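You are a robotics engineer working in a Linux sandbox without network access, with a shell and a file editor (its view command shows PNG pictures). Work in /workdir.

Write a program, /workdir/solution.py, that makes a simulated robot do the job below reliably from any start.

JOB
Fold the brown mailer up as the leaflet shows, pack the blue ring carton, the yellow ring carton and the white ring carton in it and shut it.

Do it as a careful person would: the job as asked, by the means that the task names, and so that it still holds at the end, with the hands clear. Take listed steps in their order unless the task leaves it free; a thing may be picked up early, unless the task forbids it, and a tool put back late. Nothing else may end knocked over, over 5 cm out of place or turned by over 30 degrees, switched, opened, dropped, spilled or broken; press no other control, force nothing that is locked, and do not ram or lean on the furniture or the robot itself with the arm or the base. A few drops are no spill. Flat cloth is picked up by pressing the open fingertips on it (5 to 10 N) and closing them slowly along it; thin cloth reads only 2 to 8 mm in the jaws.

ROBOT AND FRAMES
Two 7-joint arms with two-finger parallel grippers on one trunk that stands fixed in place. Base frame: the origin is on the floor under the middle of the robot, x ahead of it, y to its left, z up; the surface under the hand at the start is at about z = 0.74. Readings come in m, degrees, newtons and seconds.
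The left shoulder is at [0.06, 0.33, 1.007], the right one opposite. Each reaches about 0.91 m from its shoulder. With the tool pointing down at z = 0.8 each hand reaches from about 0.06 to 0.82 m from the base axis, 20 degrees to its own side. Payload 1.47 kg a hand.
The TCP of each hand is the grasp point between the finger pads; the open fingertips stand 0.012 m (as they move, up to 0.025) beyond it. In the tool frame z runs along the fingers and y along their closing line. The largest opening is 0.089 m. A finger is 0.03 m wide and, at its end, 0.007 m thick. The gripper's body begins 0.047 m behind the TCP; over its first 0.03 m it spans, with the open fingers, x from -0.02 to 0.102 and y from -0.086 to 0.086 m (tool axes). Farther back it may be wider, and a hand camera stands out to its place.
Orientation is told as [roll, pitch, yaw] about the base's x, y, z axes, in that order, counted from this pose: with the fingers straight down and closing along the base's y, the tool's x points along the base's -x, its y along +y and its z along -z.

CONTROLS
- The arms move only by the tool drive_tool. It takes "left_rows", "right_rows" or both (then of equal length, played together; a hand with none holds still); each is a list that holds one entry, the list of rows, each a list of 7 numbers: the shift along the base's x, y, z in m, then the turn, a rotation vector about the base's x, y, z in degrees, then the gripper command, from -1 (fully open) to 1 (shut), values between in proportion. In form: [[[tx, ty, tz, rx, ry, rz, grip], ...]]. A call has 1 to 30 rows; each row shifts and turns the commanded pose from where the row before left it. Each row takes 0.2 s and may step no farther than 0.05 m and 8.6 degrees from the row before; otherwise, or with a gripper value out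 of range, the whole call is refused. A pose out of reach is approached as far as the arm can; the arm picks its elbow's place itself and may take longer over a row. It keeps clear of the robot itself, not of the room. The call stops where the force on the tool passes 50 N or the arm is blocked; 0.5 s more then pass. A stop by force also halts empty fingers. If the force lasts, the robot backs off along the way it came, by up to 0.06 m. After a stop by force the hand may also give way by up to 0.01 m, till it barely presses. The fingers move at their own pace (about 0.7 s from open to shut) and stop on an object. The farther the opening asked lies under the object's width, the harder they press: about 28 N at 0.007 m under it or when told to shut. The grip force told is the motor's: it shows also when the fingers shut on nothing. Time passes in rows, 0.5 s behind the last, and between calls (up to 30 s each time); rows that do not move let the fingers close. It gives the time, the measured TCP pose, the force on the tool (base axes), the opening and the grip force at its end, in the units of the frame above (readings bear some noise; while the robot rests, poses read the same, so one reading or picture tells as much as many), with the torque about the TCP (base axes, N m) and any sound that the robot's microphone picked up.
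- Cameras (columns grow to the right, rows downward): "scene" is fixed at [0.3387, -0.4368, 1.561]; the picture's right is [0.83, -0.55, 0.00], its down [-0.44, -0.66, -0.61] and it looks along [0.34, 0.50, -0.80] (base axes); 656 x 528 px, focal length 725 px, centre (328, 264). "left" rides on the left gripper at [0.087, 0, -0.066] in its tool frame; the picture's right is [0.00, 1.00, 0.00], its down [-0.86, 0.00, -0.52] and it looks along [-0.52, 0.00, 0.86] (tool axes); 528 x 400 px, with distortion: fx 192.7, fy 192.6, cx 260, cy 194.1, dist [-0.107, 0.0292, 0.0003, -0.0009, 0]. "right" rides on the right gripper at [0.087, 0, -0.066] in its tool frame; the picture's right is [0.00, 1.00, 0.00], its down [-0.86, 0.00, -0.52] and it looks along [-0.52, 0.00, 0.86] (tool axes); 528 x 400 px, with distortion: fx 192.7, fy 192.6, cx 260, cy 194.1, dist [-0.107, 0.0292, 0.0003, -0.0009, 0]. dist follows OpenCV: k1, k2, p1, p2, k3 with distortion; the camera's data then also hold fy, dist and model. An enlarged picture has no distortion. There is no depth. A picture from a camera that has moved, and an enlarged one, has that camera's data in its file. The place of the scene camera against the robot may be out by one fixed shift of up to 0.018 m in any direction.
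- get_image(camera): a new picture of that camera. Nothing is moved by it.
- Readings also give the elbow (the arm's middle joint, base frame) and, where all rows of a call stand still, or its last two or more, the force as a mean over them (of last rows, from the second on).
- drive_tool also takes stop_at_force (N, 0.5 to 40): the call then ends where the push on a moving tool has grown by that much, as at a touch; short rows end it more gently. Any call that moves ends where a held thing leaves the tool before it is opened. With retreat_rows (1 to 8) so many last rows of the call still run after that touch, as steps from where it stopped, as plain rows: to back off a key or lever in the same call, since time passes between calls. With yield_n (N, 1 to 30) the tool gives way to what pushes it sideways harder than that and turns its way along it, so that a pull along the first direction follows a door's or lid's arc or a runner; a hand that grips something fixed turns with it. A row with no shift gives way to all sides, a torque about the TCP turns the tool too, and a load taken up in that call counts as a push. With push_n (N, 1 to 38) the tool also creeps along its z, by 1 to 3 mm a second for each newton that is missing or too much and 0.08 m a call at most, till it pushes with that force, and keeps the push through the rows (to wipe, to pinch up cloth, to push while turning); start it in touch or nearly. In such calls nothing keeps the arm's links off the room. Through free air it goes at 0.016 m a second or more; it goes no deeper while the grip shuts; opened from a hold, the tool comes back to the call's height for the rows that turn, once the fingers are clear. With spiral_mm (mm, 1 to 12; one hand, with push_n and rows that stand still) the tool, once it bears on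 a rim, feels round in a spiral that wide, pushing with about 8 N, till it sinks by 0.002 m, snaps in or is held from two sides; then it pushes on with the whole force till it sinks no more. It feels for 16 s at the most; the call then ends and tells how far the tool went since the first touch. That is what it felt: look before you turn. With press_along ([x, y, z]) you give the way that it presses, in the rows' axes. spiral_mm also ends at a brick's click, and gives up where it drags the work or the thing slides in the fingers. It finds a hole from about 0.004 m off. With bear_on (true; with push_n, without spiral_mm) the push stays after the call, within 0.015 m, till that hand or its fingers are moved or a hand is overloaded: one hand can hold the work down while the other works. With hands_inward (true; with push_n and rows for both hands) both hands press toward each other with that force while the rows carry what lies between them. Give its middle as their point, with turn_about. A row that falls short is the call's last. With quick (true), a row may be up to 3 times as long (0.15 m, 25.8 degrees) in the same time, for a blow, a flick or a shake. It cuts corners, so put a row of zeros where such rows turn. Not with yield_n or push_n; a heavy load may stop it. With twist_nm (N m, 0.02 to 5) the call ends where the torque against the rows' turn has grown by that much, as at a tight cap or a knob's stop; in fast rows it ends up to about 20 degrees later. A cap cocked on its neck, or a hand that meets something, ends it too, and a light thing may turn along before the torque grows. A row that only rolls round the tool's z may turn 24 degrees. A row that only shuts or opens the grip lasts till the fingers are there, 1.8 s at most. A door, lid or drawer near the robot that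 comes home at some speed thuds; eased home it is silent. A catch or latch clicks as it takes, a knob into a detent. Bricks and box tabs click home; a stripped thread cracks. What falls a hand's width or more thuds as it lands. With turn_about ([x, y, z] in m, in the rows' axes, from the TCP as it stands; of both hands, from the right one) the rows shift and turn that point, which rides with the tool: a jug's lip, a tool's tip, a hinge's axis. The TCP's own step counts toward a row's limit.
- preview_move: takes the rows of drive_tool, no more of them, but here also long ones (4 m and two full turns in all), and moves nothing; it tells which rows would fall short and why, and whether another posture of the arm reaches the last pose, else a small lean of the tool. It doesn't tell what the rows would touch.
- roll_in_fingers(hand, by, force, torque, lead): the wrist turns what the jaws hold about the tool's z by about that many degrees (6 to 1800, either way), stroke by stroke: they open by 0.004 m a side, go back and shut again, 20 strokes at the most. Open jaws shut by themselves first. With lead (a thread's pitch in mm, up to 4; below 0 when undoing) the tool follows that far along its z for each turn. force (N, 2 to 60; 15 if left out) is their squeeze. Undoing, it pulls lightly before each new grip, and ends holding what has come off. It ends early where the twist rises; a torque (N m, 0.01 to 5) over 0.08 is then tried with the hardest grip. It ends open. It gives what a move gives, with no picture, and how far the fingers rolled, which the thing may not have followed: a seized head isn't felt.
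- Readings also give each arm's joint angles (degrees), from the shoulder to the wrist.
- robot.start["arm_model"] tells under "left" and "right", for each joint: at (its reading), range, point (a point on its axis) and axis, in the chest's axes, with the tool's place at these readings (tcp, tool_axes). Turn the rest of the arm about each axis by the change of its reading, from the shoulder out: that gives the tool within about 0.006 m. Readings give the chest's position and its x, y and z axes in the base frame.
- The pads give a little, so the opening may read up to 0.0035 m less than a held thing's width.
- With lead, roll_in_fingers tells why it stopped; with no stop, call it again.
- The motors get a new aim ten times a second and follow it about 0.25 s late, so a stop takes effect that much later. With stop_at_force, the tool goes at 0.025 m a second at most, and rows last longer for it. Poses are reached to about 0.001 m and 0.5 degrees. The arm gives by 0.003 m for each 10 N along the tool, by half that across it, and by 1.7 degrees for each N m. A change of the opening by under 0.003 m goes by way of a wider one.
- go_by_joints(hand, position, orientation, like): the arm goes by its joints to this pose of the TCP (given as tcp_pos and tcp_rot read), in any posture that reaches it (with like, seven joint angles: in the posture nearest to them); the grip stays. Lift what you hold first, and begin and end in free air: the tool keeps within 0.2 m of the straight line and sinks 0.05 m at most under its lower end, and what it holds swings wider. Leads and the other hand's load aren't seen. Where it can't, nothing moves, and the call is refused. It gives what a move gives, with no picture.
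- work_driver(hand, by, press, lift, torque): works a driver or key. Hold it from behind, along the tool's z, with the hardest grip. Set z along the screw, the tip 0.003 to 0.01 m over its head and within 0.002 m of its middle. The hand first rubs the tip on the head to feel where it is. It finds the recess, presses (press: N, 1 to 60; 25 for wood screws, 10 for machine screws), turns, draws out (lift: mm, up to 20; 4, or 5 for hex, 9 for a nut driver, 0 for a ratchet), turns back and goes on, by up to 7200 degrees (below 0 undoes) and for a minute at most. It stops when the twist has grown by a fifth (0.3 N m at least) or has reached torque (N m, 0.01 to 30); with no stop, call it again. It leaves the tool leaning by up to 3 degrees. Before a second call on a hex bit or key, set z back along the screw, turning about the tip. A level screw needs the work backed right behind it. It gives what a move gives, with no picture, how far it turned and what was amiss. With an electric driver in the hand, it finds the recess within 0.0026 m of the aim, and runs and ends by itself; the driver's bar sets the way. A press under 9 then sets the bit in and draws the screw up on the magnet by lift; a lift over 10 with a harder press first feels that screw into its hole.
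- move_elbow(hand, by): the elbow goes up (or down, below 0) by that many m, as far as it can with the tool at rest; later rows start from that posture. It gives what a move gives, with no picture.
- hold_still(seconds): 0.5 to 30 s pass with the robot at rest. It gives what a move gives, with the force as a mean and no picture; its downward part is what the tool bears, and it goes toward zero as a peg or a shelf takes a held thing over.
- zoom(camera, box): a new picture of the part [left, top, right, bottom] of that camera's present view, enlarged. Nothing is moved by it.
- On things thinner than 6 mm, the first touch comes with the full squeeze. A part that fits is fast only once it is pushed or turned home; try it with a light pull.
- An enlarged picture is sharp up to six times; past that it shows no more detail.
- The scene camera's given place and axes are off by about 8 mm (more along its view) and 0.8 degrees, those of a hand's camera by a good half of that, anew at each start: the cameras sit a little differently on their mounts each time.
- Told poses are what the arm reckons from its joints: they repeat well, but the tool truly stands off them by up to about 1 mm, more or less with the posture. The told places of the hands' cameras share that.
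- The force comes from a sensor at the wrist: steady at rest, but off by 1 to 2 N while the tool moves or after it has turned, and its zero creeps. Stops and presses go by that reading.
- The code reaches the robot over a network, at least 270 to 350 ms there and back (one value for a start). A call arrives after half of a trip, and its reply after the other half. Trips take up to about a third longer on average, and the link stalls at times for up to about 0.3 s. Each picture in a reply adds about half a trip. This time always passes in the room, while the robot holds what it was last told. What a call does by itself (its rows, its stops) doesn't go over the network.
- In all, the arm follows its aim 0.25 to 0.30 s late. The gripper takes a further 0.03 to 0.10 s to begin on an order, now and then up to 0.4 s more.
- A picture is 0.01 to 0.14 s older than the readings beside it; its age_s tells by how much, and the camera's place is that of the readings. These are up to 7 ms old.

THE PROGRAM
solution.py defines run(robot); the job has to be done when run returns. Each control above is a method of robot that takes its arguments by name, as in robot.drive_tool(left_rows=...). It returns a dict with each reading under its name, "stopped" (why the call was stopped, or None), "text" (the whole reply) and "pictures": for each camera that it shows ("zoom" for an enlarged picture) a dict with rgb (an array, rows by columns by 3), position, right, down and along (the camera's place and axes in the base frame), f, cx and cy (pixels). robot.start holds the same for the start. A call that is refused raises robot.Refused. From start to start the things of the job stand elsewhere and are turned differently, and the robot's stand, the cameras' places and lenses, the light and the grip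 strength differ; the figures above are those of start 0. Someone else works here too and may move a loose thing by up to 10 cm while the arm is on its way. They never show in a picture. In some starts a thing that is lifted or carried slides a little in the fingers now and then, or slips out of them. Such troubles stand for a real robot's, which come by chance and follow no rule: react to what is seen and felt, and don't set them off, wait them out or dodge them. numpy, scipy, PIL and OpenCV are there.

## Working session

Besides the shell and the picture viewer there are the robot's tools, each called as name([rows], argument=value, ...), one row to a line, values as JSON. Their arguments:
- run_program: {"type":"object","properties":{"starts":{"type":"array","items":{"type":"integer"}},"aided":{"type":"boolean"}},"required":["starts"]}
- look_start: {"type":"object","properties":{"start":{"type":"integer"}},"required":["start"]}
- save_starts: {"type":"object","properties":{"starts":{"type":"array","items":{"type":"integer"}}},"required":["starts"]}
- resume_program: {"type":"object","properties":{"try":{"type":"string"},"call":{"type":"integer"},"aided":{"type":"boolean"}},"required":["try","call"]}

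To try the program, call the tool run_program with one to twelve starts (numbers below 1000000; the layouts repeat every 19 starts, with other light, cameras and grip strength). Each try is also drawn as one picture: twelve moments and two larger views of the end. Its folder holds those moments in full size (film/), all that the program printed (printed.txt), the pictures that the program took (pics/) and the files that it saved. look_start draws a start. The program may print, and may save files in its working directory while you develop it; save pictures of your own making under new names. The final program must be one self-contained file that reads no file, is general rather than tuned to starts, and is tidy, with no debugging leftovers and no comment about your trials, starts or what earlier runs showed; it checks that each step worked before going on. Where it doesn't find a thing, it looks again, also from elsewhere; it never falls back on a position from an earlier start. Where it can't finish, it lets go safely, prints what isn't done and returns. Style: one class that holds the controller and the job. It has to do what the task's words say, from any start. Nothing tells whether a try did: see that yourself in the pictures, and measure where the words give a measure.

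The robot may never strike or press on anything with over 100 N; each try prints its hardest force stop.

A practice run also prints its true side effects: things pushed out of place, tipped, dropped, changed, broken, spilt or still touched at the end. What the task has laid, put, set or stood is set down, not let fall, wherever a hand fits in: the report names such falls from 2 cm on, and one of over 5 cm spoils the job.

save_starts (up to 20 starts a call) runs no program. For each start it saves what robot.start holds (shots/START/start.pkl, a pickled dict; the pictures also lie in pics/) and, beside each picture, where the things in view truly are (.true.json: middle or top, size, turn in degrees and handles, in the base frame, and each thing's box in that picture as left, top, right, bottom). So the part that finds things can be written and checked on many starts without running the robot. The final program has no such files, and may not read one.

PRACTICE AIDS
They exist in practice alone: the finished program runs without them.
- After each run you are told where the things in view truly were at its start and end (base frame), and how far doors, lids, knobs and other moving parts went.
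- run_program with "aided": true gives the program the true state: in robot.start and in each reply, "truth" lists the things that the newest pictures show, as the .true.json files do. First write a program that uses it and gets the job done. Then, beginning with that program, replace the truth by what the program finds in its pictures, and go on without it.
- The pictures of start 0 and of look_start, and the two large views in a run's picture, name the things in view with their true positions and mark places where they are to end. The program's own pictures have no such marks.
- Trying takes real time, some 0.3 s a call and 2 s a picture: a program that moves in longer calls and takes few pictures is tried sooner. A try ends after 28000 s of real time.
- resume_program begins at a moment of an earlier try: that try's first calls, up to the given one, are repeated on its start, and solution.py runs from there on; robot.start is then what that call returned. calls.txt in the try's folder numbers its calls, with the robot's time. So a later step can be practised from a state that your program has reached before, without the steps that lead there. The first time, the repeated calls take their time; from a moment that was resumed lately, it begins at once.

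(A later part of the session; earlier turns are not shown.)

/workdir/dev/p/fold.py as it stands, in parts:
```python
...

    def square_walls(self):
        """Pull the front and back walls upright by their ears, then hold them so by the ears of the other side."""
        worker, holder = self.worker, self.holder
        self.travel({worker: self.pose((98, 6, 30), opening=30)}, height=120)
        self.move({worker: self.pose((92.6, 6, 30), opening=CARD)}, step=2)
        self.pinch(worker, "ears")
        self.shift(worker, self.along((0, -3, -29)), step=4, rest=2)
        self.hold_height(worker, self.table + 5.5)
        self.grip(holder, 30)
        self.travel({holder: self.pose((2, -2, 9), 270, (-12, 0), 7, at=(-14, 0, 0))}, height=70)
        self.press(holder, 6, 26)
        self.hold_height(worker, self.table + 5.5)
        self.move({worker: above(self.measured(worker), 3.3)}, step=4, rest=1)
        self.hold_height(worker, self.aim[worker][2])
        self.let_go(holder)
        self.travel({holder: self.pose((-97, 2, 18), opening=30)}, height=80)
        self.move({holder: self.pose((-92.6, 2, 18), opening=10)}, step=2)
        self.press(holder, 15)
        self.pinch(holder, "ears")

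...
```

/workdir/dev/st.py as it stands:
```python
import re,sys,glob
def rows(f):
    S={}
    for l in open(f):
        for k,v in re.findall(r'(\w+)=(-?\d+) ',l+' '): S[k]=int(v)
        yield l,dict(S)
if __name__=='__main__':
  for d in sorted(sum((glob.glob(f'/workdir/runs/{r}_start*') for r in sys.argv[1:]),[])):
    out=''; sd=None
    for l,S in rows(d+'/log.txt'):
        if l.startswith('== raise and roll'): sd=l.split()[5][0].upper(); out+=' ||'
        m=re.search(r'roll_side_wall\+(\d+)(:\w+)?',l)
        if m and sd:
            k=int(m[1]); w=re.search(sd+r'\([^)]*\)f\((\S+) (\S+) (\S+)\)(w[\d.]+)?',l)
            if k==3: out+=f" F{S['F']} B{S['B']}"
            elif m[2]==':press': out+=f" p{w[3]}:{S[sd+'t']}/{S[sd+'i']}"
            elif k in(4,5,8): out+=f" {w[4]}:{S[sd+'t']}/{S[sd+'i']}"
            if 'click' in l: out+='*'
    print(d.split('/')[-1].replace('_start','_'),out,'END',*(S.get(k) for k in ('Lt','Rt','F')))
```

```bash
cd /workdir/dev; cat p/dbg.py; cat mk.sh fin.sh two.sh m_real.py; cat rep.py lk.py
```

```text
import sys,pickle,traceback,time
SH={'front wall':'F','back wall':'B','lid':'lid','tuck flap':'tuck'}; KEY={'front wall':('front',0),'back wall':('back',0),'lid':('lid',0),'tuck flap':('flap',0)}
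for sd,sg in (('left',-1),('right',1)):
    for a,b_,c in (('front ear','fe','front ear'),('back ear','be','back ear'),('outer wall','o','outer'),('wall top','t','top'),('inner wall','i','inner'),('lid wing','w','wing')):
        SH[sd+' '+a]=sd[0].upper()+b_; KEY[sd+' '+a]=(c,sg)
fm=lambda v,d=0:'('+' '.join(f'{x:.{d}f}' for x in v)+')'
class Dbg(Packer):
    CHEAT=False
    def __init__(s,real):
        s.log=open('log.txt','w'); s.fake=type(real).__name__=='Sim'; s.shown={}; s.T={}; s.n=0; s.nl=0; s.heard=''; rec=open('rec.txt','w')
        def note(r):
            t=r.get('truth') or []
            s.T.update({x['name']:x for x in (t['things'] if isinstance(t,dict) else t)})
            if r.get('heard'): s.heard+=f" [{r['heard']}]"
            if r.get('stopped'): s.heard+=f" <{r['stopped'][8:90]}>"
            if 'left_tcp_pos' in r: print(repr([[list(map(float,r[h+x])) for x in ('_tcp_pos','_tcp_rot','_joint angles')] for h in HANDS]),file=rec,flush=True)
            return r
        class W:
            Refused=real.Refused; start=real.start
            def __getattr__(w,n):
                def f(**k):
                    r=getattr(real,n)(**k); s.n+=1; return note(r)
                return f
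        note(real.start)
        if 'left_tcp_pos' not in real.start: W.start=W().hold_still(seconds=0.5)
        Packer.__init__(s,W()); s.real=real
    def true_place(s,name='brown mailer'):
        m=s.T.get(name); return m and np.array([m['centre'][0]*1000,m['centre'][1]*1000,wrap(m['yaw']+90)])
    def true_folds(s): return {v:s.T['brown mailer '+k]['now'] for k,v in KEY.items() if 'brown mailer '+k in s.T}
    def out(s,*a): print(*a,file=s.log,flush=True)
    def say(s,tag,hs=HANDS):
        pl=np.zeros(3) if s.place is None else s.place; M=rotation([0,0,1],pl[2]-90); o=np.r_[pl[:2],s.table]
        t=f"{s.n} {tag} t{s.reading['time_s']:.0f} "
        for h in HANDS:
            if h in hs or np.linalg.norm(s.force(h))>8: t+=h[0].upper()+fm((s.measured(h)[:3]-o)@M)+'f'+fm(s.force(h)@M)+(f"w{s.opening(h):.1f} " if 1<s.opening(h)<88 else ' ')
        m=s.T.get('brown mailer')
        if m:
            u='M'+fm((np.array(m['centre'])*1000-o)@M)+f"{wrap(s.true_place()[2]-pl[2]):.0f}/{m['tilt']:.0f} "
            if u!=s.shown.get('M'): t+=u; s.shown['M']=u
        for k,v in SH.items():
            if 'brown mailer '+k in s.T:
                a=s.T['brown mailer '+k]['now']
                if abs(a-s.shown.get(v,0))>0.9: t+=f'{v}={a:.0f} '; s.shown[v]=a
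        for c in CARTON_SEATS:
            m=s.T.get(c+' ring carton')
            if m:
                u=np.r_[np.array(m['centre'])*1000,m['yaw']+90,m['tilt']]
                if abs(u-s.shown.get(c,0)).max()>2.5: t+=c[0]+fm(u)+' '; s.shown[c]=u
        if s.fake and s.real.notes: t+=' !'+' '.join(f'{k}={v:.0f}' for k,v in s.real.notes.items()); s.real.notes={}
        s.out(t.replace('-0 ','0 ').replace('-0)','0)')+s.heard); s.heard=''
    def where(s):
        f=sys._getframe(2); n=[]
        while f and f.f_code.co_name not in ('attempt','main'):
            if f.f_code.co_name!='move': n.append((f.f_code.co_name,f.f_lineno-f.f_code.co_firstlineno))
            f=f.f_back
        small=('shift','grip','pinch','press','travel','overbend','let_go','inspect','set_down','lookouts')
        i=next((i for i,x in enumerate(n) if x[0] not in small),len(n)-1)
        return (f'{n[i][0]}+{n[i][1]}'+(':'+n[i-1][0] if i else '')) if n else 'main'
    def move(s,ways,*a,**k):
        try: return Packer.move(s,ways,*a,**k)
        finally: s.say(s.where(),ways)
    def state(s):
        r=lambda v:None if v is None else np.round(v,3).tolist()
        return dict(aim={h:r(v) for h,v in s.aim.items()},camera_error={h:r(v) for h,v in s.camera_error.items()},table=s.table,edge=r(s.edge),work_y=r(s.work_y),place=r(s.place),folds=s.folds,firm=s.firm,cartons={c:(r(v.place),v.size) for c,v in s.cartons.items()},side=s.side)
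    def restore(s,d):
        s.__dict__.update(d); s.place=np.array(s.place); s.aim={h:np.array(v) for h,v in s.aim.items()}; s.camera_error={h:np.array(v) for h,v in s.camera_error.items()}
        s.cartons={c:SimpleNamespace(place=np.array(p),size=z) for c,(p,z) in s.cartons.items()}
    def attempt(s,words,*a):
        print(repr((words,s.n,s.state())),file=open('states.txt','a')); s.out('==',words,s.n); return Packer.attempt(s,words,*a)
    def let_go_safely(s):
        s.out('TROUBLE',str(sys.exc_info()[1])[:200])
        if not s.fake: s.robot.get_image(camera='scene')
        Packer.let_go_safely(s)
    def look(s,hands=HANDS):
        if s.fake: return [None]
        P={h:s.robot.get_image(camera=h)['pictures'][h] for h in hands}
        pickle.dump(dict(pics={h:{**p,'rgb':cv2.imencode('.png',p['rgb'])[1]} for h,p in P.items()},state=s.state(),reading={k:v for k,v in s.reading.items() if k.endswith(('_pos','_rot','width'))},T=s.T,where=s.where()),open(f'look{s.n:03d}.pkl','wb'))
        return [s.view_of(h,p) for h,p in P.items()]
    def fit_mailer(s,views,place,calibrate=()):
        if s.fake: return s.true_place()+s.noise(),1
        p,q=Packer.fit_mailer(s,views,place,calibrate); t=s.true_place()
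        s.out('  fit',fm(p,1),f'q{q:.2f}','' if t is None else 'err'+fm(wrap(p-t),1),*(fm(s.camera_error[h],1) for h in calibrate))
        if s.CHEAT and not calibrate and (q<0.7 or (abs(wrap(p-t))>(3,3,2)).any()): s.out('  CHEAT place'); return t,1
        return p,q
    def noise(s): return 0
    def seen_fold(s,views,name,folds):
        t=s.true_folds().get(name)
        if s.fake: return t
        a=Packer.seen_fold(s,views,name,folds); s.out('  fold',name,a,'true',t)
        return t if s.CHEAT and t is not None else a
    def seen_carton(s,views,c):
        t=s.true_place(c+' ring carton'); tr=SimpleNamespace(place=t,size=CARTON_LIES[0])
        if s.fake: return tr
        f=Packer.seen_carton(s,views,c); e=None if t is None or not f else np.r_[(f.place-t)[:2],wrap((f.place-t)[2],180)]
        s.out('  carton',c,f and f'{fm(f.place)} {f.size} {f.score:.2f}','' if e is None else 'err'+fm(e,1))
        if s.CHEAT and t is not None and (not f or abs(e).max()>8 or f.size!=tr.size): s.out('  CHEAT carton'); return tr
        return f
    def table_edge(s,v):
        e=s.real.edge*1000 if s.fake else Packer.table_edge(s,v); s.out('  edge',e); return e
    def search_mailer(s,*a): return s.true_place() if s.fake else Packer.search_mailer(s,*a)
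    def main(s): s.work()
def run(robot):
    s=Dev(robot)
    try: s.main()
    except Exception as e: s.out('EXC',[(f.name,f.lineno) for f in traceback.extract_tb(e.__traceback__)[1:]],repr(e)[:300])
    s.say('END'); s.out('FOLDS',{SH[k]:round(s.T['brown mailer '+k]['now']) for k in SH if 'brown mailer '+k in s.T})
    return s
#!/bin/bash
# dev build: stdin = class Dev(Dbg)
cd /workdir/dev/p; (cat head.py job.py move.py see.py carry.py fold.py lid.py dbg.py; cat) > /workdir/solution.py
#!/bin/bash
cd /workdir/dev/p; cat head.py job.py move.py see.py carry.py fold.py lid.py tail.py > ${1:-/workdir/solution.py}
#!/bin/bash
# stand-in on pairs of starts
cd /workdir/dev; export OMP_NUM_THREADS=1 OPENBLAS_NUM_THREADS=1
for n in "$@"; do rm -f /tmp/o$n/log.txt /tmp/o$n/states.txt; done
echo "$@" | tr ' ' '\n' | xargs -P2 -I{} sh -c 'python off.py {} >/tmp/a{} 2>&1'
for n in "$@"; do echo "--- $n"; tail -1 /tmp/a$n | cut -c1-150; grep -E 'REACH|TROUBLE|EXC|NEAR|keep_handy\+8' /tmp/o$n/log.txt | cut -c1-190 | head -${H:-8}; done
class Dev(Dbg):
    CHEAT=False
def rep(f,*pairs):
    f='/workdir/dev/p/'+f+'.py'; s=open(f).read()
    for a,b in zip(pairs[::2],pairs[1::2]):
        assert s.count(a)==1,(s.count(a),a); s=s.replace(a,b)
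    open(f,'w').write(s)
def cut(f,a,b,new):
    f='/workdir/dev/p/'+f+'.py'; s=open(f).read(); i=s.index(a); j=s.index(b,i) if b else len(s); open(f,'w').write(s[:i]+new+s[j:])
"""load saved looks"""
import sys,pickle,glob,subprocess; sys.path.insert(0,'/workdir/dev')
subprocess.run(['/workdir/dev/fin.sh','/workdir/dev/fin.py'])
from fin import *
from PIL import Image
def load(f):
    d=pickle.load(open(f,'rb')); s=Packer.__new__(Packer); s.__dict__.update(d['state']); s.reading=d['reading']; s.load=None
    s.place=None if s.place is None else np.array(s.place); s.aim={h:np.array(v) for h,v in s.aim.items()}; s.camera_error={h:np.array(v) for h,v in s.camera_error.items()}
    s.cartons={c:SimpleNamespace(place=np.array(p),size=z) for c,(p,z) in s.cartons.items()}
    V=[]
    for h,p in d['pics'].items():
        p['rgb']=cv2.imdecode(p['rgb'],1); v=s.view_of(h,p); v.raw=p['rgb']; V.append(v)
    s.T=d['T']; s.where=d['where']; s.name=f.split('runs/')[-1].replace('_start','_').replace('/look','/')[:-4]
    return s,V
def tp(s,n):
    m=s.T.get(n if n=='brown mailer' else n+' ring carton'); return m and np.array([m['centre'][0]*1000,m['centre'][1]*1000,wrap(m['yaw']+90)])
def F(run,n,call): return f'/workdir/runs/{run:03d}_start{n}/look{call:03d}.pkl'
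def sheet(ims,cols=4,out='/workdir/view/m.png'):
    ims=list(ims); ims+=[ims[0]*0]*(-len(ims)%cols); Image.fromarray(np.vstack([np.hstack(ims[i:i+cols]) for i in range(0,len(ims),cols)])).save(out)
def crop(v,pt,r=90,size=300,tag='',im=None):
    u=project(v,np.array(pt,float)); k=size/2/r; im=cv2.warpAffine(v.raw if im is None else im,np.float32([[k,0,size/2-k*u[0]],[0,k,size/2-k*u[1]]]),(size,size),flags=cv2.INTER_CUBIC); cv2.putText(im,tag,(3,14),0,.45,(255,255,0)); return im
fm=lambda v,d=0:'('+' '.join(f'{x:.{d}f}' for x in v)+')'
```

```bash
cd /workdir/runs/038_start40; n=$(grep -n TROUBLE log.txt | head -1 | cut -d: -f1); sed -n "$((n-22)),$((n+14))p" log.txt | cut -c1-230; grep -n "out of reach" calls.txt | head -3 | cut -c1-400
```

```text
  carton blue (500 346 -42) (38, 60, 28) 0.83 err(-0.6 -0.0 0.5)
236 pick+2:travel t525 L(-328 43 75)f(0 0 0)w63.6 
237 pick+2:travel t528 L(-328 43 13)f(0 0 0)w63.6 
238 pick+3:grip t530 L(-329 42 12)f(0 0 0)w38.1 
240 lay_in+11 t540 L(-47 7 87)f(-1 3 -6)w38.1 M(116 -64 1)25/0 B=87 lid=-12 Lw=1 b(504 56 831 4 0) 
  fit (489.1 7.2 4.0) q0.00 err(56.1 120.2 -25.0)
  fit (506.3 -40.2 -68.9) q0.12 err(73.3 72.8 -97.9)
  fit (454.9 -100.4 28.6) q0.41 err(21.9 12.6 -0.4)
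  fit (480.9 -99.4 -19.8) q0.07 err(47.9 13.6 -48.8)
  fit (503.7 -33.6 -63.6) q0.14 err(70.7 79.4 -92.6)
  fit (480.4 -85.7 29.5) q0.31 err(47.4 27.3 0.5)
  fit (492.2 4.1 -30.5) q0.00 err(59.2 117.1 -59.5)
  fit (486.0 -61.2 -50.5) q0.00 err(53.0 51.8 -79.5)
  fit (513.3 -69.2 1.2) q0.17 err(80.3 43.8 -27.8)
  fit (550.5 -29.5 -88.3) q0.16 err(117.5 83.5 -117.3)
243 locate+2:lookouts t545 L(-48 7 250)f(-1 3 -6)w38.1 R(205 -50 250)f(0 0 0)w29.7 M(116 -67 1)26/0 b(504 56 994 4 0) 
245 locate+2:lookouts t552 L(-217 -45 250)f(0 0 -1)w38.1 b(419 220 994 180 0) 
248 locate+2:lookouts t562 R(123 -68 251)f(1 1 -1)w29.7 b(441 222 995 10 0) 
  fit (468.2 -7.1 -35.0) q0.12 err(38.2 105.9 -65.0)
  fit (443.3 -62.1 -59.7) q0.56 err(13.3 50.9 -89.7)
  fit (429.7 -113.2 29.6) q0.97 err(-0.3 -0.2 -0.4)
252 lay_in+13:travel t571 L(-88 34 113)f(0 2 -5)w38.1 M(59 1 57)23/77 lid=-14 Lw=-2 b(426 -14 857 26 0) 
TROUBLE left hand out of reach, approached as far as the arm can
255 park+7 t576 L(-88 34 114)f(0 1 -4)w38.1 b(423 -12 858 51 0) 
256 <lambda>+0:let_go t577 L(-88 34 115)f(0 1 -4)w38.1 R(6 -3 251)f(0 0 0)w29.7 
257 <lambda>+0:let_go t578 L(-89 34 115)f(0 1 -3)w58.5 R(6 -3 251)f(0 0 0)w29.7 M(58 5 58)24/81 lid=-8 tuck=1 b(416 -6 758 54 11) 
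258 <lambda>+0:let_go t579 L(-89 34 115)f(-1 1 -3)w58.5 R(6 -3 251)f(0 0 0)w29.7 
259 inspect+2:travel t582 L(-288 129 154)f(0 3 -5)w58.5 R(159 -125 155)f(0 0 0)w29.7 
  fit (429.7 -113.2 29.6) q0.00 err(-33.3 47.8 -24.4)
  fit (513.7 -66.4 -35.6) q0.27 err(50.7 94.6 -89.6)
  fit (503.4 -106.5 53.5) q0.39 err(40.4 54.5 -0.5)
  fit (513.7 -66.4 -35.6) q0.27 err(50.7 94.6 -89.6)
  fit (482.5 -90.8 53.5) q0.31 err(19.5 70.2 -0.5)
  fit (474.8 -103.9 91.0) q0.34 err(11.8 57.1 37.0)
  fit (482.5 -90.8 53.4) q0.30 err(19.5 70.2 -0.6)
  fit (513.7 -66.4 -35.6) q0.27 err(50.7 94.6 -89.6)
  fit (504.4 -107.2 53.5) q0.36 err(41.4 53.8 -0.5)
```

```bash
cd /workdir/runs/038_start44; n=$(grep -n TROUBLE log.txt | head -1 | cut -d: -f1); sed -n "$((n-16)),$((n+14))p" log.txt | cut -c1-230; grep -n "out of reach" calls.txt | head -3 | cut -c1-400
```

```text
388 fold_wing+16:let_go t845 R(93 -29 34)f(0 0 0)w29.6 
389 fold_wing+16:let_go t846 R(92 -29 84)f(0 0 0)w29.6 
390 confirm+3:inspect t849 L(-202 5 156)f(1 -3 0)w42.0 
392 confirm+3:inspect t854 L(-202 5 156)f(0 1 0)w42.0 R(194 -64 155)f(0 0 0)w29.6 
  fit (556.0 66.1 9.2) q0.99 err(-1.0 0.1 0.2)
  fold ('lid', 0) -15 true -13.7
  fold ('wing', -1) 90 true 88.9
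== shut the lid 394
395 shut_lid+3:travel t856 R(194 -62 155)f(0 0 0)w29.6 M(0 1 1)-0/0 
397 shut_lid+3:travel t863 R(213 100 91)f(-2 2 1)w80.0 
398 shut_lid+3:travel t866 R(214 100 42)f(0 0 0)w80.0 
399 shut_lid+4:travel t867 L(-202 2 155)f(0 1 0)w42.0 
401 shut_lid+4:travel t872 L(-160 121 187)f(1 -3 0)w30.0 
402 shut_lid+5 t874 L(-11 121 185)f(1 -3 0)w30.0 
403 shut_lid+6 t880 L(-10 -37 128)f(1 -4 3)w30.4 lid=46 tuck=67 Rt=88 
404 shut_lid+7 t882 R(54 99 35)f(0 0 0)w80.0 B=91 
TROUBLE right hand out of reach, approached as far as the arm can
406 <lambda>+0:let_go t884 L(-11 -37 129)f(1 -4 2)w30.0 R(55 100 37)f(0 0 0)w80.0 
407 <lambda>+0:let_go t886 L(-11 -37 129)f(1 -3 1)w30.0 R(55 100 37)f(0 0 0)w80.0 F=85 
408 <lambda>+0:let_go t887 L(-10 -37 129)f(1 -4 1)w30.0 R(55 98 73)f(0 0 0)w80.0 
409 inspect+2:travel t890 L(-202 3 155)f(1 -3 0)w30.0 M(-59 1 1)-15/0 lid=25 tuck=52 b(573 168 757 175 0) y(562 74 757 -5 0) w(534 122 757 -5 0) 
411 inspect+2:travel t897 L(-202 2 155)f(0 1 0)w30.0 R(195 -62 155)f(0 0 0)w80.0 
  fit (540.6 52.1 -5.5) q0.26 err(-7.4 -72.9 0.5)
  fit (548.3 126.4 -6.1) q0.91 err(0.3 1.4 -0.1)
414 hold_front_wall+1:travel t899 R(262 -1 155)f(0 0 0)w80.0 M(1 0 1)0/0 
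416 hold_front_wall+1:travel t905 R(55 -66 75)f(1 -1 0)w50.0 M(-30 9 1)-4/0 b(586 194 757 172 0) y(569 102 757 -7 0) w(544 150 757 -7 0) 
417 hold_front_wall+1:travel t907 R(55 -65 60)f(1 -1 2)w50.4  <in row 7 (right hand): the force on the tool changed by as much as was asked; the >
TROUBLE something is in the way of the hand
419 <lambda>+0:let_go t909 L(-137 -37 156)f(0 1 0)w30.0 R(55 -66 60)f(0 0 1)w50.0 
420 <lambda>+0:let_go t910 L(-137 -37 156)f(-1 1 0)w30.0 R(55 -66 60)f(0 0 1)w50.0 
421 <lambda>+0:let_go t911 L(-137 -37 156)f(0 1 0)w30.0 R(56 -67 83)f(0 0 0)w50.0 
```

```bash
cd /workdir/runs/038_start54; n=$(grep -n TROUBLE log.txt | head -1 | cut -d: -f1); sed -n "$((n-22)),$((n+32))p" log.txt | cut -c1-200
```

```text
  fit (484.5 83.7 4.6) q1.00 err(-0.5 -0.3 -0.4)
== pack the white carton 269
270 approach+4:travel t613 R(197 -46 155)f(0 0 0)w30.4 
272 approach+4:travel t619 R(342 63 155)f(2 -6 1) 
273 approach+4:travel t622 R(341 63 102)f(0 0 0) 
  carton white (571 -261 70) (38, 60, 28) 0.80 err(-0.5 2.0 0.0)
275 pick+2:travel t624 R(339 64 75)f(0 0 0)w64.0 
276 pick+2:travel t628 R(339 64 13)f(0 0 0)w64.0 
277 pick+3:grip t630 R(339 63 12)f(0 0 0)w38.1 
279 lay_in+11 t639 R(0 -28 88)f(-1 7 2)w38.1 M(-193 -60 1)-27/0 Rw=7 b(447 307 757 158 0) y(411 216 757 158 0) w(470 83 831 5 0) 
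  fit (484.5 83.7 4.6) q0.00 err(75.5 172.7 26.6)
  fit (504.7 134.8 7.8) q0.22 err(95.7 -136.2 29.8)
  fit (567.6 57.5 36.9) q0.00 err(158.6 146.5 58.9)
  fit (521.0 243.4 -25.3) q0.18 err(112.0 -27.6 -3.3)
  fit (483.0 201.3 68.3) q0.23 err(74.0 -69.7 90.3)
  fit (487.6 -40.3 -32.0) q0.00 err(78.6 48.7 -10.0)
  fit (437.3 219.2 67.5) q0.29 err(28.3 -51.8 89.5)
  fit (546.5 221.4 59.2) q0.16 err(137.5 -49.6 81.2)
  fit (620.7 86.8 35.8) q0.00 err(-148.3 175.8 57.8)
  fit (546.5 221.7 59.3) q0.17 err(137.5 -49.3 81.3)
282 locate+2:lookouts t644 L(-204 -14 250)f(0 0 0)w45.1 R(0 -28 251)f(-3 6 -2)w38.1 lid=-14 w(470 82 995 5 0) 
284 locate+2:lookouts t650 L(-140 -43 249)f(3 -2 2)w45.1 
TROUBLE it found no way there; nothing moved
287 park+7 t660 R(361 -65 251)f(0 1 -2)w38.1 w(449 -295 994 -90 0) 
288 park+8:set_down t665 R(361 -65 172)f(0 0 -1)w38.1 w(449 -295 916 -90 0) 
289 park+8:set_down t667 R(362 -66 173)f(0 0 0)w45.1 w(476 -295 754 268 0)  [thud]
290 park+8:set_down t669 R(362 -66 262)f(0 0 0)w45.1 
  carton white (475 -294 -92) (38, 60, 28) 0.84 err(-0.9 1.1 0.3)
292 park+9:travel t672 R(196 -46 156)f(0 0 0)w45.1 
293 <lambda>+0:let_go t673 L(-140 -43 251)f(3 -2 2)w45.1 R(197 -45 158)f(0 0 0)w45.1 
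294 <lambda>+0:let_go t674 L(-140 -43 250)f(3 -2 2)w45.1 R(196 -45 158)f(0 0 0)w45.1 
295 <lambda>+0:let_go t676 L(-140 -43 250)f(3 -2 2)w45.1 R(196 -45 158)f(0 0 0)w45.1 
296 inspect+2:travel t677 R(197 -46 155)f(0 0 0)w45.1 
298 inspect+2:travel t682 L(-204 -14 155)f(3 -2 1)w45.1 R(197 -46 155)f(-2 5 -1)w45.1 
  fit (484.5 83.7 4.6) q0.00 err(75.5 172.7 26.6)
  fit (401.4 166.8 21.3) q0.00 err(-7.6 -104.2 43.3)
  fit (567.6 -76.9 -34.2) q0.00 err(158.6 12.1 -12.2)
  fit (360.8 250.9 68.2) q0.93 err(-48.2 -20.1 90.2)
301 hold_front_wall+1:travel t686 L(-94 177 155)f(-1 -4 1)w45.1 M(37 37 1)-90/0 
303 hold_front_wall+1:travel t692 L(-55 -66 75)f(0 -1 0)w50.4 
304 hold_front_wall+1:travel t696 L(-55 -66 25)f(0 0 0)w50.4 
305 hold_front_wall+2 t697 L(-55 -57 24)f(0 0 0)w4.4 
306 hold_front_wall+3:pinch t698 L(-55 -57 24)f(0 0 0) 
TROUBLE the fingers missed the front wall
308 <lambda>+0:let_go t700 L(-55 -57 25)f(0 0 0) R(223 -306 155)f(4 4 -1)w45.1 
309 <lambda>+0:let_go t702 L(-55 -57 26)f(0 0 0)w29.9 R(223 -306 155)f(4 4 -1)w45.1 
310 <lambda>+0:let_go t703 L(-55 -56 85)f(0 0 0)w29.9 R(223 -306 155)f(4 4 0)w45.1 
311 inspect+2:travel t706 L(-94 179 155)f(0 0 0)w29.9 R(116 -347 154)f(4 4 0)w45.1 
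  fit (363.3 251.7 66.4) q0.27 err(-45.7 -19.3 88.4)
  fit (431.7 222.7 67.4) q0.39 err(22.7 -48.3 89.4)
  fit (431.8 222.7 67.5) q0.40 err(22.8 -48.3 89.5)
  fit (377.7 270.4 18.5) q0.21 err(-31.3 -0.6 40.5)
  fit (373.4 250.0 56.8) q0.33 err(-35.6 -21.0 78.8)
  fit (363.2 251.9 66.7) q0.28 err(-45.8 -19.1 88.7)
  fit (373.5 250.2 56.8) q0.32 err(-35.5 -20.8 78.8)
```

```bash
cd /workdir/runs/038_start60; n=$(grep -n TROUBLE log.txt | head -1 | cut -d: -f1); sed -n "$((n-8)),$((n+2))p" log.txt | cut -c1-200; cd ..; grep -h "fold ('\(outer\|top\|inner\)" 037*/log.txt 038*/log.txt | awk '{print $2,$3,$4}' | sort | uniq -c; echo; for d in 037* 038*; do echo -n "$d: "; grep -h FOLDS $d/log.txt | tr -d "',:{}" | cut -c6-; done
```

```text
217 seat_side_wall+14:let_go t504 L(-92 -2 26)f(0 0 0)w11.6 R(91 -3 25)f(0 0 0)w29.6 
218 seat_side_wall+14:let_go t505 L(-92 -2 26)f(0 0 0)w29.6 R(91 -3 25)f(0 0 0)w29.6 
219 seat_side_wall+14:let_go t506 L(-91 -3 85)f(0 1 0)w29.6 R(92 -4 85)f(1 -1 0)w29.6 
220 confirm+3:inspect t509 L(-202 -9 154)f(0 0 0)w29.6 R(196 -51 155)f(0 0 0)w29.6 
  fit (549.9 75.7 6.1) q1.00 err(0.9 -0.3 0.1)
  fold ('outer', 1) 90 true 89.4
  fold ('top', 1) 40 true 87.0
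  fold ('inner', 1) 90 true 92.3
TROUBLE the top stands at only 40 degrees
224 <lambda>+0:let_go t512 L(-203 -14 155)f(0 0 0)w29.6 R(194 -58 156)f(0 0 0)w29.6 M(0 -1 1)-0/0 
225 <lambda>+0:let_go t513 L(-203 -14 155)f(0 0 0)w29.6 R(194 -58 156)f(0 0 0)w29.6 
     22 ('inner', -1) 90
     26 ('inner', 1) 90
     22 ('outer', -1) 90
     26 ('outer', 1) 90
     22 ('top', -1) 90
      4 ('top', 1) 40
      1 ('top', 1) 45
     21 ('top', 1) 90

037_start0:  F 89 B 91 lid 91 tuck 89 Lfe 90 Lbe 90 Lo 90 Lt 88 Li 92 Lw 91 Rfe 90 Rbe 90 Ro 90 Rt 88 Ri 92 Rw 89
037_start1:  F 89 B 91 lid 90 tuck 89 Lfe 90 Lbe 90 Lo 90 Lt 88 Li 91 Lw 89 Rfe 90 Rbe 90 Ro 90 Rt 86 Ri 93 Rw 89
037_start12:  F 89 B 91 lid 91 tuck 89 Lfe 90 Lbe 90 Lo 90 Lt 82 Li 98 Lw 89 Rfe 90 Rbe 90 Ro 90 Rt 88 Ri 91 Rw 90
037_start14:  F 89 B 91 lid 91 tuck 89 Lfe 90 Lbe 90 Lo 90 Lt 87 Li 92 Lw 89 Rfe 90 Rbe 90 Ro 90 Rt 88 Ri 91 Rw 90
037_start17:  F 88 B 91 lid 91 tuck 89 Lfe 90 Lbe 90 Lo 90 Lt 88 Li 91 Lw 90 Rfe 90 Rbe 90 Ro 90 Rt 88 Ri 92 Rw 93
037_start18:  F 88 B 91 lid 91 tuck 88 Lfe 90 Lbe 90 Lo 90 Lt 88 Li 91 Lw 89 Rfe 90 Rbe 90 Ro 90 Rt 86 Ri 93 Rw 89
037_start2:  F 71 B 81 lid -15 tuck 0 Lfe 83 Lbe 81 Lo 41 Lt 1 Li 1 Lw 0 Rfe 84 Rbe 80 Ro 0 Rt 0 Ri 0 Rw 8
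037_start3:  F 89 B 91 lid 91 tuck 89 Lfe 90 Lbe 90 Lo 90 Lt 76 Li 103 Lw 89 Rfe 90 Rbe 90 Ro 90 Rt 82 Ri 97 Rw 89
037_start4:  F 89 B 91 lid 91 tuck 89 Lfe 90 Lbe 90 Lo 90 Lt 87 Li 92 Lw 89 Rfe 90 Rbe 90 Ro 90 Rt 88 Ri 92 Rw 90
037_start5:  F 86 B 91 lid 91 tuck 88 Lfe 90 Lbe 90 Lo 90 Lt 76 Li 103 Lw 90 Rfe 90 Rbe 90 Ro 90 Rt 84 Ri 95 Rw 89
037_start6:  F 56 B 67 lid -13 tuck 0 Lfe 83 Lbe 80 Lo 31 Lt -1 Li -1 Lw 0 Rfe -10 Rbe 62 Ro 0 Rt 0 Ri 0 Rw 9
037_start8:  F 89 B 91 lid 91 tuck 89 Lfe 90 Lbe 90 Lo 90 Lt 87 Li 92 Lw 89 Rfe 90 Rbe 90 Ro 90 Rt 88 Ri 91 Rw 89
038_start40:  F 87 B 87 lid -14 tuck 1 Lfe 90 Lbe 90 Lo 90 Lt 90 Li 89 Lw -1 Rfe 90 Rbe 90 Ro 90 Rt 91 Ri 88 Rw 8
038_start44:  F 85 B 91 lid 24 tuck 52 Lfe 90 Lbe 90 Lo 90 Lt 88 Li 91 Lw 88 Rfe 90 Rbe 90 Ro 90 Rt 88 Ri 92 Rw 89
038_start45:  F 88 B 91 lid 91 tuck 88 Lfe 90 Lbe 90 Lo 90 Lt 75 Li 104 Lw 89 Rfe 90 Rbe 90 Ro 90 Rt 84 Ri 95 Rw 90
038_start47:  F 89 B 91 lid 91 tuck 88 Lfe 90 Lbe 90 Lo 90 Lt 88 Li 91 Lw 89 Rfe 90 Rbe 90 Ro 90 Rt 90 Ri 90 Rw 90
038_start48:  F 87 B 91 lid 91 tuck 88 Lfe 90 Lbe 90 Lo 90 Lt 89 Li 90 Lw 90 Rfe 90 Rbe 90 Ro 90 Rt 86 Ri 93 Rw 90
038_start49:  F 89 B 91 lid 91 tuck 88 Lfe 90 Lbe 90 Lo 90 Lt 88 Li 91 Lw 89 Rfe 90 Rbe 90 Ro 90 Rt 89 Ri 90 Rw 89
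038_start51:  F 89 B 91 lid 91 tuck 88 Lfe 90 Lbe 90 Lo 90 Lt 89 Li 90 Lw 89 Rfe 90 Rbe 90 Ro 90 Rt 89 Ri 90 Rw 89
038_start53:  F 88 B 91 lid 91 tuck 88 Lfe 90 Lbe 90 Lo 90 Lt 87 Li 92 Lw 90 Rfe 90 Rbe 90 Ro 90 Rt 89 Ri 90 Rw 89
038_start54:  F 89 B 91 lid 91 tuck 88 Lfe 90 Lbe 90 Lo 90 Lt 89 Li 90 Lw 90 Rfe 90 Rbe 90 Ro 90 Rt 88 Ri 91 Rw 90
038_start58:  F 89 B 91 lid 91 tuck 88 Lfe 90 Lbe 90 Lo 90 Lt 88 Li 91 Lw 90 Rfe 90 Rbe 90 Ro 90 Rt 88 Ri 91 Rw 89
038_start60:  F 86 B 84 lid -14 tuck 0 Lfe 90 Lbe 90 Lo 90 Lt 81 Li 98 Lw 0 Rfe 89 Rbe 89 Ro 89 Rt 88 Ri 91 Rw 8
038_start62:  F 88 B 91 lid 91 tuck 88 Lfe 90 Lbe 90 Lo 90 Lt 89 Li 91 Lw 89 Rfe 90 Rbe 90 Ro 90 Rt 89 Ri 91 Rw 89
```

```bash
cd /workdir/runs/038_start45; a=$(grep -n "square_walls" log.txt | head -1 | cut -d: -f1); b=$(grep -n "== click the left" log.txt | head -1 | cut -d: -f1); sed -n "$((a-2)),${b}p" log.txt | cut -c1-190 | sed 's/square_walls/sq/; s/_side_wall//'
```

```text
155 lift+8 t348 L(-140 -4 84)f(-1 0 0)w60.0 R(55 -57 25)f(3 -1 6)w2.8 M(2 2 1)0/0 Lfe=89 Lbe=86 Lo=83 Lt=7 Li=6 Ro=1 
156 make_first+5 t350 L(-252 -3 120)f(-1 0 0)w60.0 M(1 2 1)0/0 Lfe=87 Lt=1 Li=1 
157 sq+3:travel t352 L(-98 6 120)f(0 0 0)w29.9 Lbe=80 Lo=39 
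158 sq+3:travel t356 L(-97 6 30)f(0 0 0)w29.9 
159 sq+4 t358 L(-93 6 31)f(-1 1 0)w3.2 M(0 2 1)0/0 Lfe=89 Lbe=89 Lo=35 
160 sq+5:pinch t360 L(-93 6 31)f(0 1 0)w3.2 M(0 2 2)0/0 
161 sq+6:shift t363 L(-89 7 18)f(-3 -7 33)w3.2 M(1 2 1)-1/0 F=92 B=79 Lfe=92 Lbe=92 
162 sq+8:grip t365 L(-89 6 16)f(-2 -6 29)w3.2 R(54 -59 22)f(0 0 0)w29.9 M(1 1 1)-1/0 B=81 
163 sq+9:travel t367 L(-89 6 16)f(-2 -6 28)w3.2 R(11 -3 71)f(0 0 1)w8.0 M(1 2 1)-1/0 
164 sq+9:travel t370 L(-89 6 16)f(-2 -5 28)w3.2 R(11 -3 7)f(0 0 0)w8.0 M(2 2 1)-1/0 
165 sq+10:press t372 L(-89 7 16)f(-2 -4 27)w3.2 R(10 -2 5)f(2 -4 21) 
166 sq+10:press t374 L(-89 7 16)f(-2 -4 27)w3.2 R(10 -2 5)f(0 -2 23) 
167 hold_height+6:shift t375 L(-89 7 15)f(-2 -7 30)w3.2 R(10 -2 5)f(0 -2 23) B=82 
168 sq+12 t378 L(-91 6 15)f(0 3 -2)w3.2 R(10 -3 5)f(1 -3 24) M(1 2 1)-1/0 Lfe=90 Lbe=90 
169 hold_height+6:shift t379 L(-91 4 17)f(0 3 -4)w2.8 R(9 -3 6)f(2 -5 25) M(1 1 2)0/1 
170 hold_height+6:shift t381 L(-90 6 21)f(-1 0 -6)w3.2 R(9 -3 7)f(2 -4 27) M(1 2 4)-1/2 Ro=2 
171 hold_height+6:shift t382 L(-90 6 19)f(-2 1 -5)w3.2 R(9 -2 7)f(1 -3 26) M(1 2 4)-1/1 
172 sq+14:let_go t384 R(10 -3 9)f(1 1 2) M(1 2 5)-1/2 
173 sq+14:let_go t385 R(9 -3 9)f(0 1 3)w29.9 M(2 1 5)-2/2 
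174 sq+14:let_go t387 R(9 -3 85)f(0 0 0)w29.9 M(3 3 8)-1/0 
175 sq+15:travel t389 R(201 -34 155)f(0 0 0)w29.9 M(3 3 8)0/0 
177 sq+15:travel t398 R(98 3 80)f(0 0 0)w29.9 Ro=1 
178 sq+15:travel t402 R(98 2 18)f(0 0 0)w29.9 
179 sq+16 t404 R(94 2 17)f(0 0 0)w9.9 Rfe=88 Rbe=88 
180 sq+17:press t407 R(91 3 3)f(1 -1 15)w9.9 M(2 3 5)0/2 Rfe=89 Rbe=89 Ro=2 
181 sq+17:press t408 R(91 3 3)f(2 -4 20)w10.3 
182 sq+18:pinch t414 R(90 3 3)f(2 -3 21)w3.9 M(2 4 5)0/2 Rfe=95 Rbe=95 
183 make_first+7:grip t416 L(-89 7 23)f(0 0 0)w9.9 R(90 3 3)f(0 -2 20)w3.9 M(2 4 2)0/0 Lfe=88 Lbe=87 
184 make_first+8:travel t418 L(-129 -3 111)f(0 0 0)w60.0 R(90 3 3)f(0 -2 20)w3.9 
  fold ('front', 0) 90 true 92.0
186 make_first+11:travel t422 L(-257 -3 111)f(0 0 -1)w60.0 R(90 3 3)f(0 -2 20)w3.9 
187 make_first+11:travel t427 L(-258 -3 15)f(0 0 0)w60.0 R(90 3 3)f(0 -2 20)w3.9 
188 make_first+12 t431 L(-140 -3 85)f(-1 1 0)w60.0 R(90 3 3)f(0 -1 19)w3.9 Lfe=89 Lbe=88 Lo=84 Lt=4 Li=4 Ro=1 
189 roll+3 t434 L(-82 -3 57)f(-1 0 3)w60.7 R(90 3 3)f(1 -1 19)w3.9 M(2 4 1)0/0 Lbe=90 Lo=90 Lt=67 Li=16 
190 roll+4 t439 L(-91 -3 14)f(3 0 0)w10.8 R(90 3 3)f(1 -1 19)w3.7 M(2 4 2)0/0 Lt=65 Li=114 
191 roll+5:grip t441 L(-90 -3 14)f(4 1 0)w9.2 R(90 3 3)f(1 -1 20)w3.7 M(2 4 1)0/0 
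192 seat+4:grip t442 L(-92 -3 13)f(3 1 0)w12.4 R(90 3 3)f(1 -1 20)w3.7 M(2 4 2)0/0 
196 seat+6 t451 L(-92 28 23)f(-3 -2 2)w10.8 M(-1 7 1)-2/0 F=91 Lt=58 Li=120 Rfe=92 Rbe=93  <in row 9 (left hand): the held thing left the tool; the commanded pose is now the > <in 
196 seat+6 t451 L(-92 28 23)f(-3 -2 2)w10.8 
196 seat+6 t451 L(-92 28 23)f(-3 -2 2)w10.8 
196 seat+6 t451 L(-92 28 23)f(-3 -2 2)w10.8 
197 seat+7:press t453 L(-92 28 16)f(-5 -3 26)w10.8 M(0 7 1)-2/0 Lt=66 Li=113 
198 seat+8 t455 L(-92 28 21)f(-3 -2 1)w11.3 M(-1 7 4)-2/1 Lt=65 
199 seat+6 t457 L(-91 28 23)f(-3 -2 1)w10.3 M(0 7 2)-1/0 Lt=58 Li=120 
200 seat+7:press t460 L(-91 29 16)f(-4 -2 28)w9.9 M(0 7 1)-2/0 Lt=68 Li=112 
201 seat+8 t461 L(-92 28 21)f(-3 -2 -1)w10.8 M(-1 7 4)-1/1 Lt=67 
202 seat+6 t464 L(-91 27 22)f(-3 -3 0)w10.3 M(0 7 3)-1/1 Lt=59 Li=119 Rfe=93 Rbe=94 
203 seat+7:press t466 L(-90 28 16)f(-4 -3 30)w10.8 M(1 7 1)-2/0 Lt=72 Li=107 
204 seat+8 t468 L(-91 28 22)f(-3 -2 -1)w10.8 M(0 8 4)-2/1 
205 seat+11:grip t469 R(88 4 4)f(2 0 2)w11.5 M(1 7 5)-2/2 Lt=71 Li=109 Rfe=91 Rbe=91 
207 seat+12:press t473 L(-90 29 15)f(1 -2 28)w9.9 M(2 8 2)-2/0 F=83 Lt=80 Li=100  <in row 7 (left hand): the held thing left the tool; the commanded pose is now the > [click, click
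207 seat+12:press t473 L(-90 29 15)f(1 -2 28)w9.9 
208 seat+13 t476 L(-92 -2 23)f(1 0 0)w29.9 M(-3 7 1)-1/0 Lo=90 Rfe=86 Rbe=87 
209 seat+14:let_go t478 L(-92 -1 22)f(1 0 1)w29.9 R(81 9 18)f(1 1 1)w12.0 M(-9 10 1)-1/0 
210 seat+14:let_go t480 L(-92 -2 22)f(1 0 0)w29.9 R(81 9 18)f(0 0 0)w29.9 Rfe=83 Rbe=80 
211 seat+14:let_go t481 L(-92 -2 84)f(0 0 0)w29.9 R(82 9 98)f(0 0 0)w29.9 M(-8 10 1)-1/0 
212 confirm+3:inspect t483 L(-201 -27 154)f(0 0 0)w29.9 R(194 -29 168)f(0 0 0)w29.9 
  fit (536.2 98.8 -0.1) q0.96 err(-0.8 -0.2 -0.1)
  fold ('outer', -1) 90 true 89.5
  fold ('top', -1) 90 true 79.3
  fold ('inner', -1) 90 true 99.8
== click the left wall's tabs home 214
```

```bash
cd /workdir/dev; cat sq.py | head -30; python sq.py 38 | cut -c1-220
```

```text
from st import *
for d in sorted(sum((glob.glob(f'/workdir/runs/{r}_start*') for r in sys.argv[1:]),[])):
    out=''
    for l,S in rows(d+'/log.txt'):
        m=re.search(r'(square_walls|hold_height)\+(\d+)(:\w+)?',l)
        if m:
            k=int(m[2]); w=re.search(r'L\((\S+) (\S+) (\S+)\)f\((\S+) (\S+) (\S+)\)(w[\d.]+)?',l)
            if k==5: out+='\n'+d.split('/')[-1].replace('_start','_')+f" {w[7]} {S['F']}/{S['B']}"
            elif k in (6,12) and w: out+=f" | {'h' if m[1][0]=='h' else k} y{w[2]} z{w[3]} f{w[5]},{w[6]} {S['F']}/{S['B']}"
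            elif k in (18,): out+=f" | end {S['F']}/{S['B']}"
            elif k in (10,): out+=f" (p {S['F']}/{S['B']})"
    print(out[1:])
```

```bash
cd /workdir/dev; python sq.py 038 | sed 's/ (p [0-9/]*)//g' | cut -c1-260; python st.py 038 | cut -c1-200
```

```text
038_40 w3.1 90/68 | 6 y4 z14 f-6,24 92/84 | h y4 z10 f-7,24 92/89 | h y4 z6 f-7,26 92/92 | 12 y4 z7 f3,0 91/91 | h y4 z9 f3,0 90/90 | h y4 z10 f3,-1 88/88 | end 88/88
038_44 w3.2 90/66 | 6 y4 z6 f-3,9 90/92 | 12 y4 z8 f0,0 86/89 | end 86/89
038_45 w3.2 90/67 | 6 y7 z18 f-7,33 92/79 | h y7 z15 f-7,30 92/82 | 12 y6 z15 f3,-2 92/82 | h y4 z17 f3,-4 92/82 | h y6 z21 f0,-6 92/82 | h y6 z19 f1,-5 92/82 | end 92/82
038_47 w3.2 90/68 | 6 y5 z11 f-2,20 92/87 | h y5 z6 f-2,20 92/92 | 12 y5 z8 f4,0 91/91 | h y5 z9 f3,0 89/89 | end 89/89
038_48 w3.2 90/67 | 6 y5 z14 f-5,26 92/80 | h y5 z11 f-6,25 92/84 | h y5 z9 f-6,25 92/87 | h y5 z5 f-5,25 92/90 | h y5 z5 f-3,22 92/90 | h y5 z5 f-2,22 92/90 | h y5 z5 f-2,19 92/90 | 12 y5 z6 f3,0 91/89 | h y5 z9 f1,0 88/86 | end 88/86
038_49 w3.2 90/68 | 6 y3 z13 f-8,26 92/81 | h y3 z11 f-8,27 92/83 | h y3 z9 f-8,27 92/86 | h y3 z7 f-8,27 92/88 | 12 y4 z6 f4,0 92/89 | h y3 z8 f3,-1 89/87 | h y3 z8 f3,-1 89/87 | end 89/86
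038_51 w3.3 90/67 | 6 y5 z16 f-7,24 92/82 | h y5 z12 f-8,24 92/85 | h y5 z8 f-8,24 92/90 | h y5 z6 f-7,24 92/92 | 12 y6 z7 f3,0 90/90 | h y6 z9 f3,0 89/89 | end 89/89
038_53 w3.3 90/68 | 6 y7 z18 f-7,28 92/79 | h y7 z16 f-8,27 92/82 | h y6 z14 f-7,26 92/84 | h y6 z11 f-8,26 92/88 | h y7 z8 f-5,24 92/91 | h y7 z6 f-7,28 92/92 | 12 y6 z7 f2,0 91/91 | h y6 z10 f1,-2 89/89 | end 89/89
038_54 w3.3 90/69 | 6 y7 z11 f-2,21 92/88 | h y7 z7 f-5,26 92/92 | h y7 z7 f-6,30 92/92 | h y8 z7 f-3,28 92/92 | h y8 z6 f-4,31 92/92 | 12 y8 z9 f-1,0 89/89 | end 88/88
038_58 w3.3 90/68 | 6 y5 z13 f-6,24 92/85 | h y5 z9 f-6,24 92/89 | h y5 z6 f-8,27 92/92 | 12 y5 z9 f0,-1 89/89 | h y5 z10 f1,-1 88/88 | end 88/88
038_60 w3.2 90/69 | 6 y3 z5 f0,7 90/88 | h y3 z5 f-1,6 90/88 | h y3 z5 f0,4 90/88 | h y3 z5 f0,1 90/88 | h y3 z5 f2,0 90/88 | h y3 z5 f3,-3 90/88 | h y3 z5 f3,-4 90/87 | 12 y3 z7 f4,-5 87/85 | h y2 z8 f4,-6 87/85 | end 86/84
038_62 w3.0 90/68 | 6 y6 z13 f-5,26 92/85 | h y6 z11 f-5,26 92/88 | h y6 z9 f-5,26 92/90 | h y5 z6 f-4,26 92/92 | 12 y6 z8 f1,0 90/90 | h y6 z10 f0,-1 88/88 | end 88/88
038_40  || F88 B88 w15.7:75/96 w9.2:75/106 || F88 B88 w19.3:83/84 w9.5:71/109 END 90 91 87
038_44  || F86 B89 w17.6:79/90 w9.2:70/110 || F86 B89 w21.2:90/74 w19.6:83/83 w9.2:73/107 END 88 88 85
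038_45  || F92 B82 w10.8:65/114 w9.2:65/114 || F83 B84 w9.7:79/101 w9.7:79/101 w9.7:79/101 w9.2:79/101 END 75 84 88
038_47  || F89 B89 w18.0:80/88 w18.0:80/89 w9.6:73/107 || F89 B88 w23.2:98/62 w22.8:98/62 w14.8:73/99 w9.2:75/106 END 89 90 89
038_48  || F88 B86 w19.3:84/82 w9.2:74/106 || F88 B86 w20.3:87/78 w20.3:87/78 w19.6:85/81 w9.2:72/108 END 90 86 87
038_49  || F89 B86 w17.6:78/91 w9.2:71/109 || F88 B86 w21.2:90/74 w21.2:90/75 w9.2:73/107 END 88 90 89
038_51  || F89 B89 w19.5:85/81 w9.3:72/108 || F89 B88 w22.5:94/67 w21.3:90/72 w9.3:73/108 END 90 90 89
038_53  || F89 B89 w17.2:78/92 w9.2:71/109 || F89 B88 w20.1:84/81 w9.2:73/108 END 88 89 88
038_54  || F88 B88 w14.3:72/101 w9.7:80/100 || F88 B88 w20.9:88/76 w20.0:85/80 w9.2:73/107 END 89 89 89
038_58  || F88 B88 w15.6:75/96 w9.3:70/110 || F88 B88 w22.5:93/69 w21.6:91/72 w9.3:72/108 END 88 88 89
038_60  || F86 B84 w19.1:84/83 w9.3:71/109 || F86 B84 w13.6:72/103 w9.3:70/110 F86 B85 w9.6:86/93 w9.3:86/94 F86 B85 w10.4:88/92 w9.3:88/93 F86 B85 w10.4:88/91 w9.3:88/93 F86 B85 w10.4:88/91 w9.3:88/9
038_62  || F88 B88 w21.3:91/71 w21.3:91/73 w9.1:72/108 || F88 B88 w22.8:96/65 w22.8:96/66 w9.1:70/110 END 90 89 88
```

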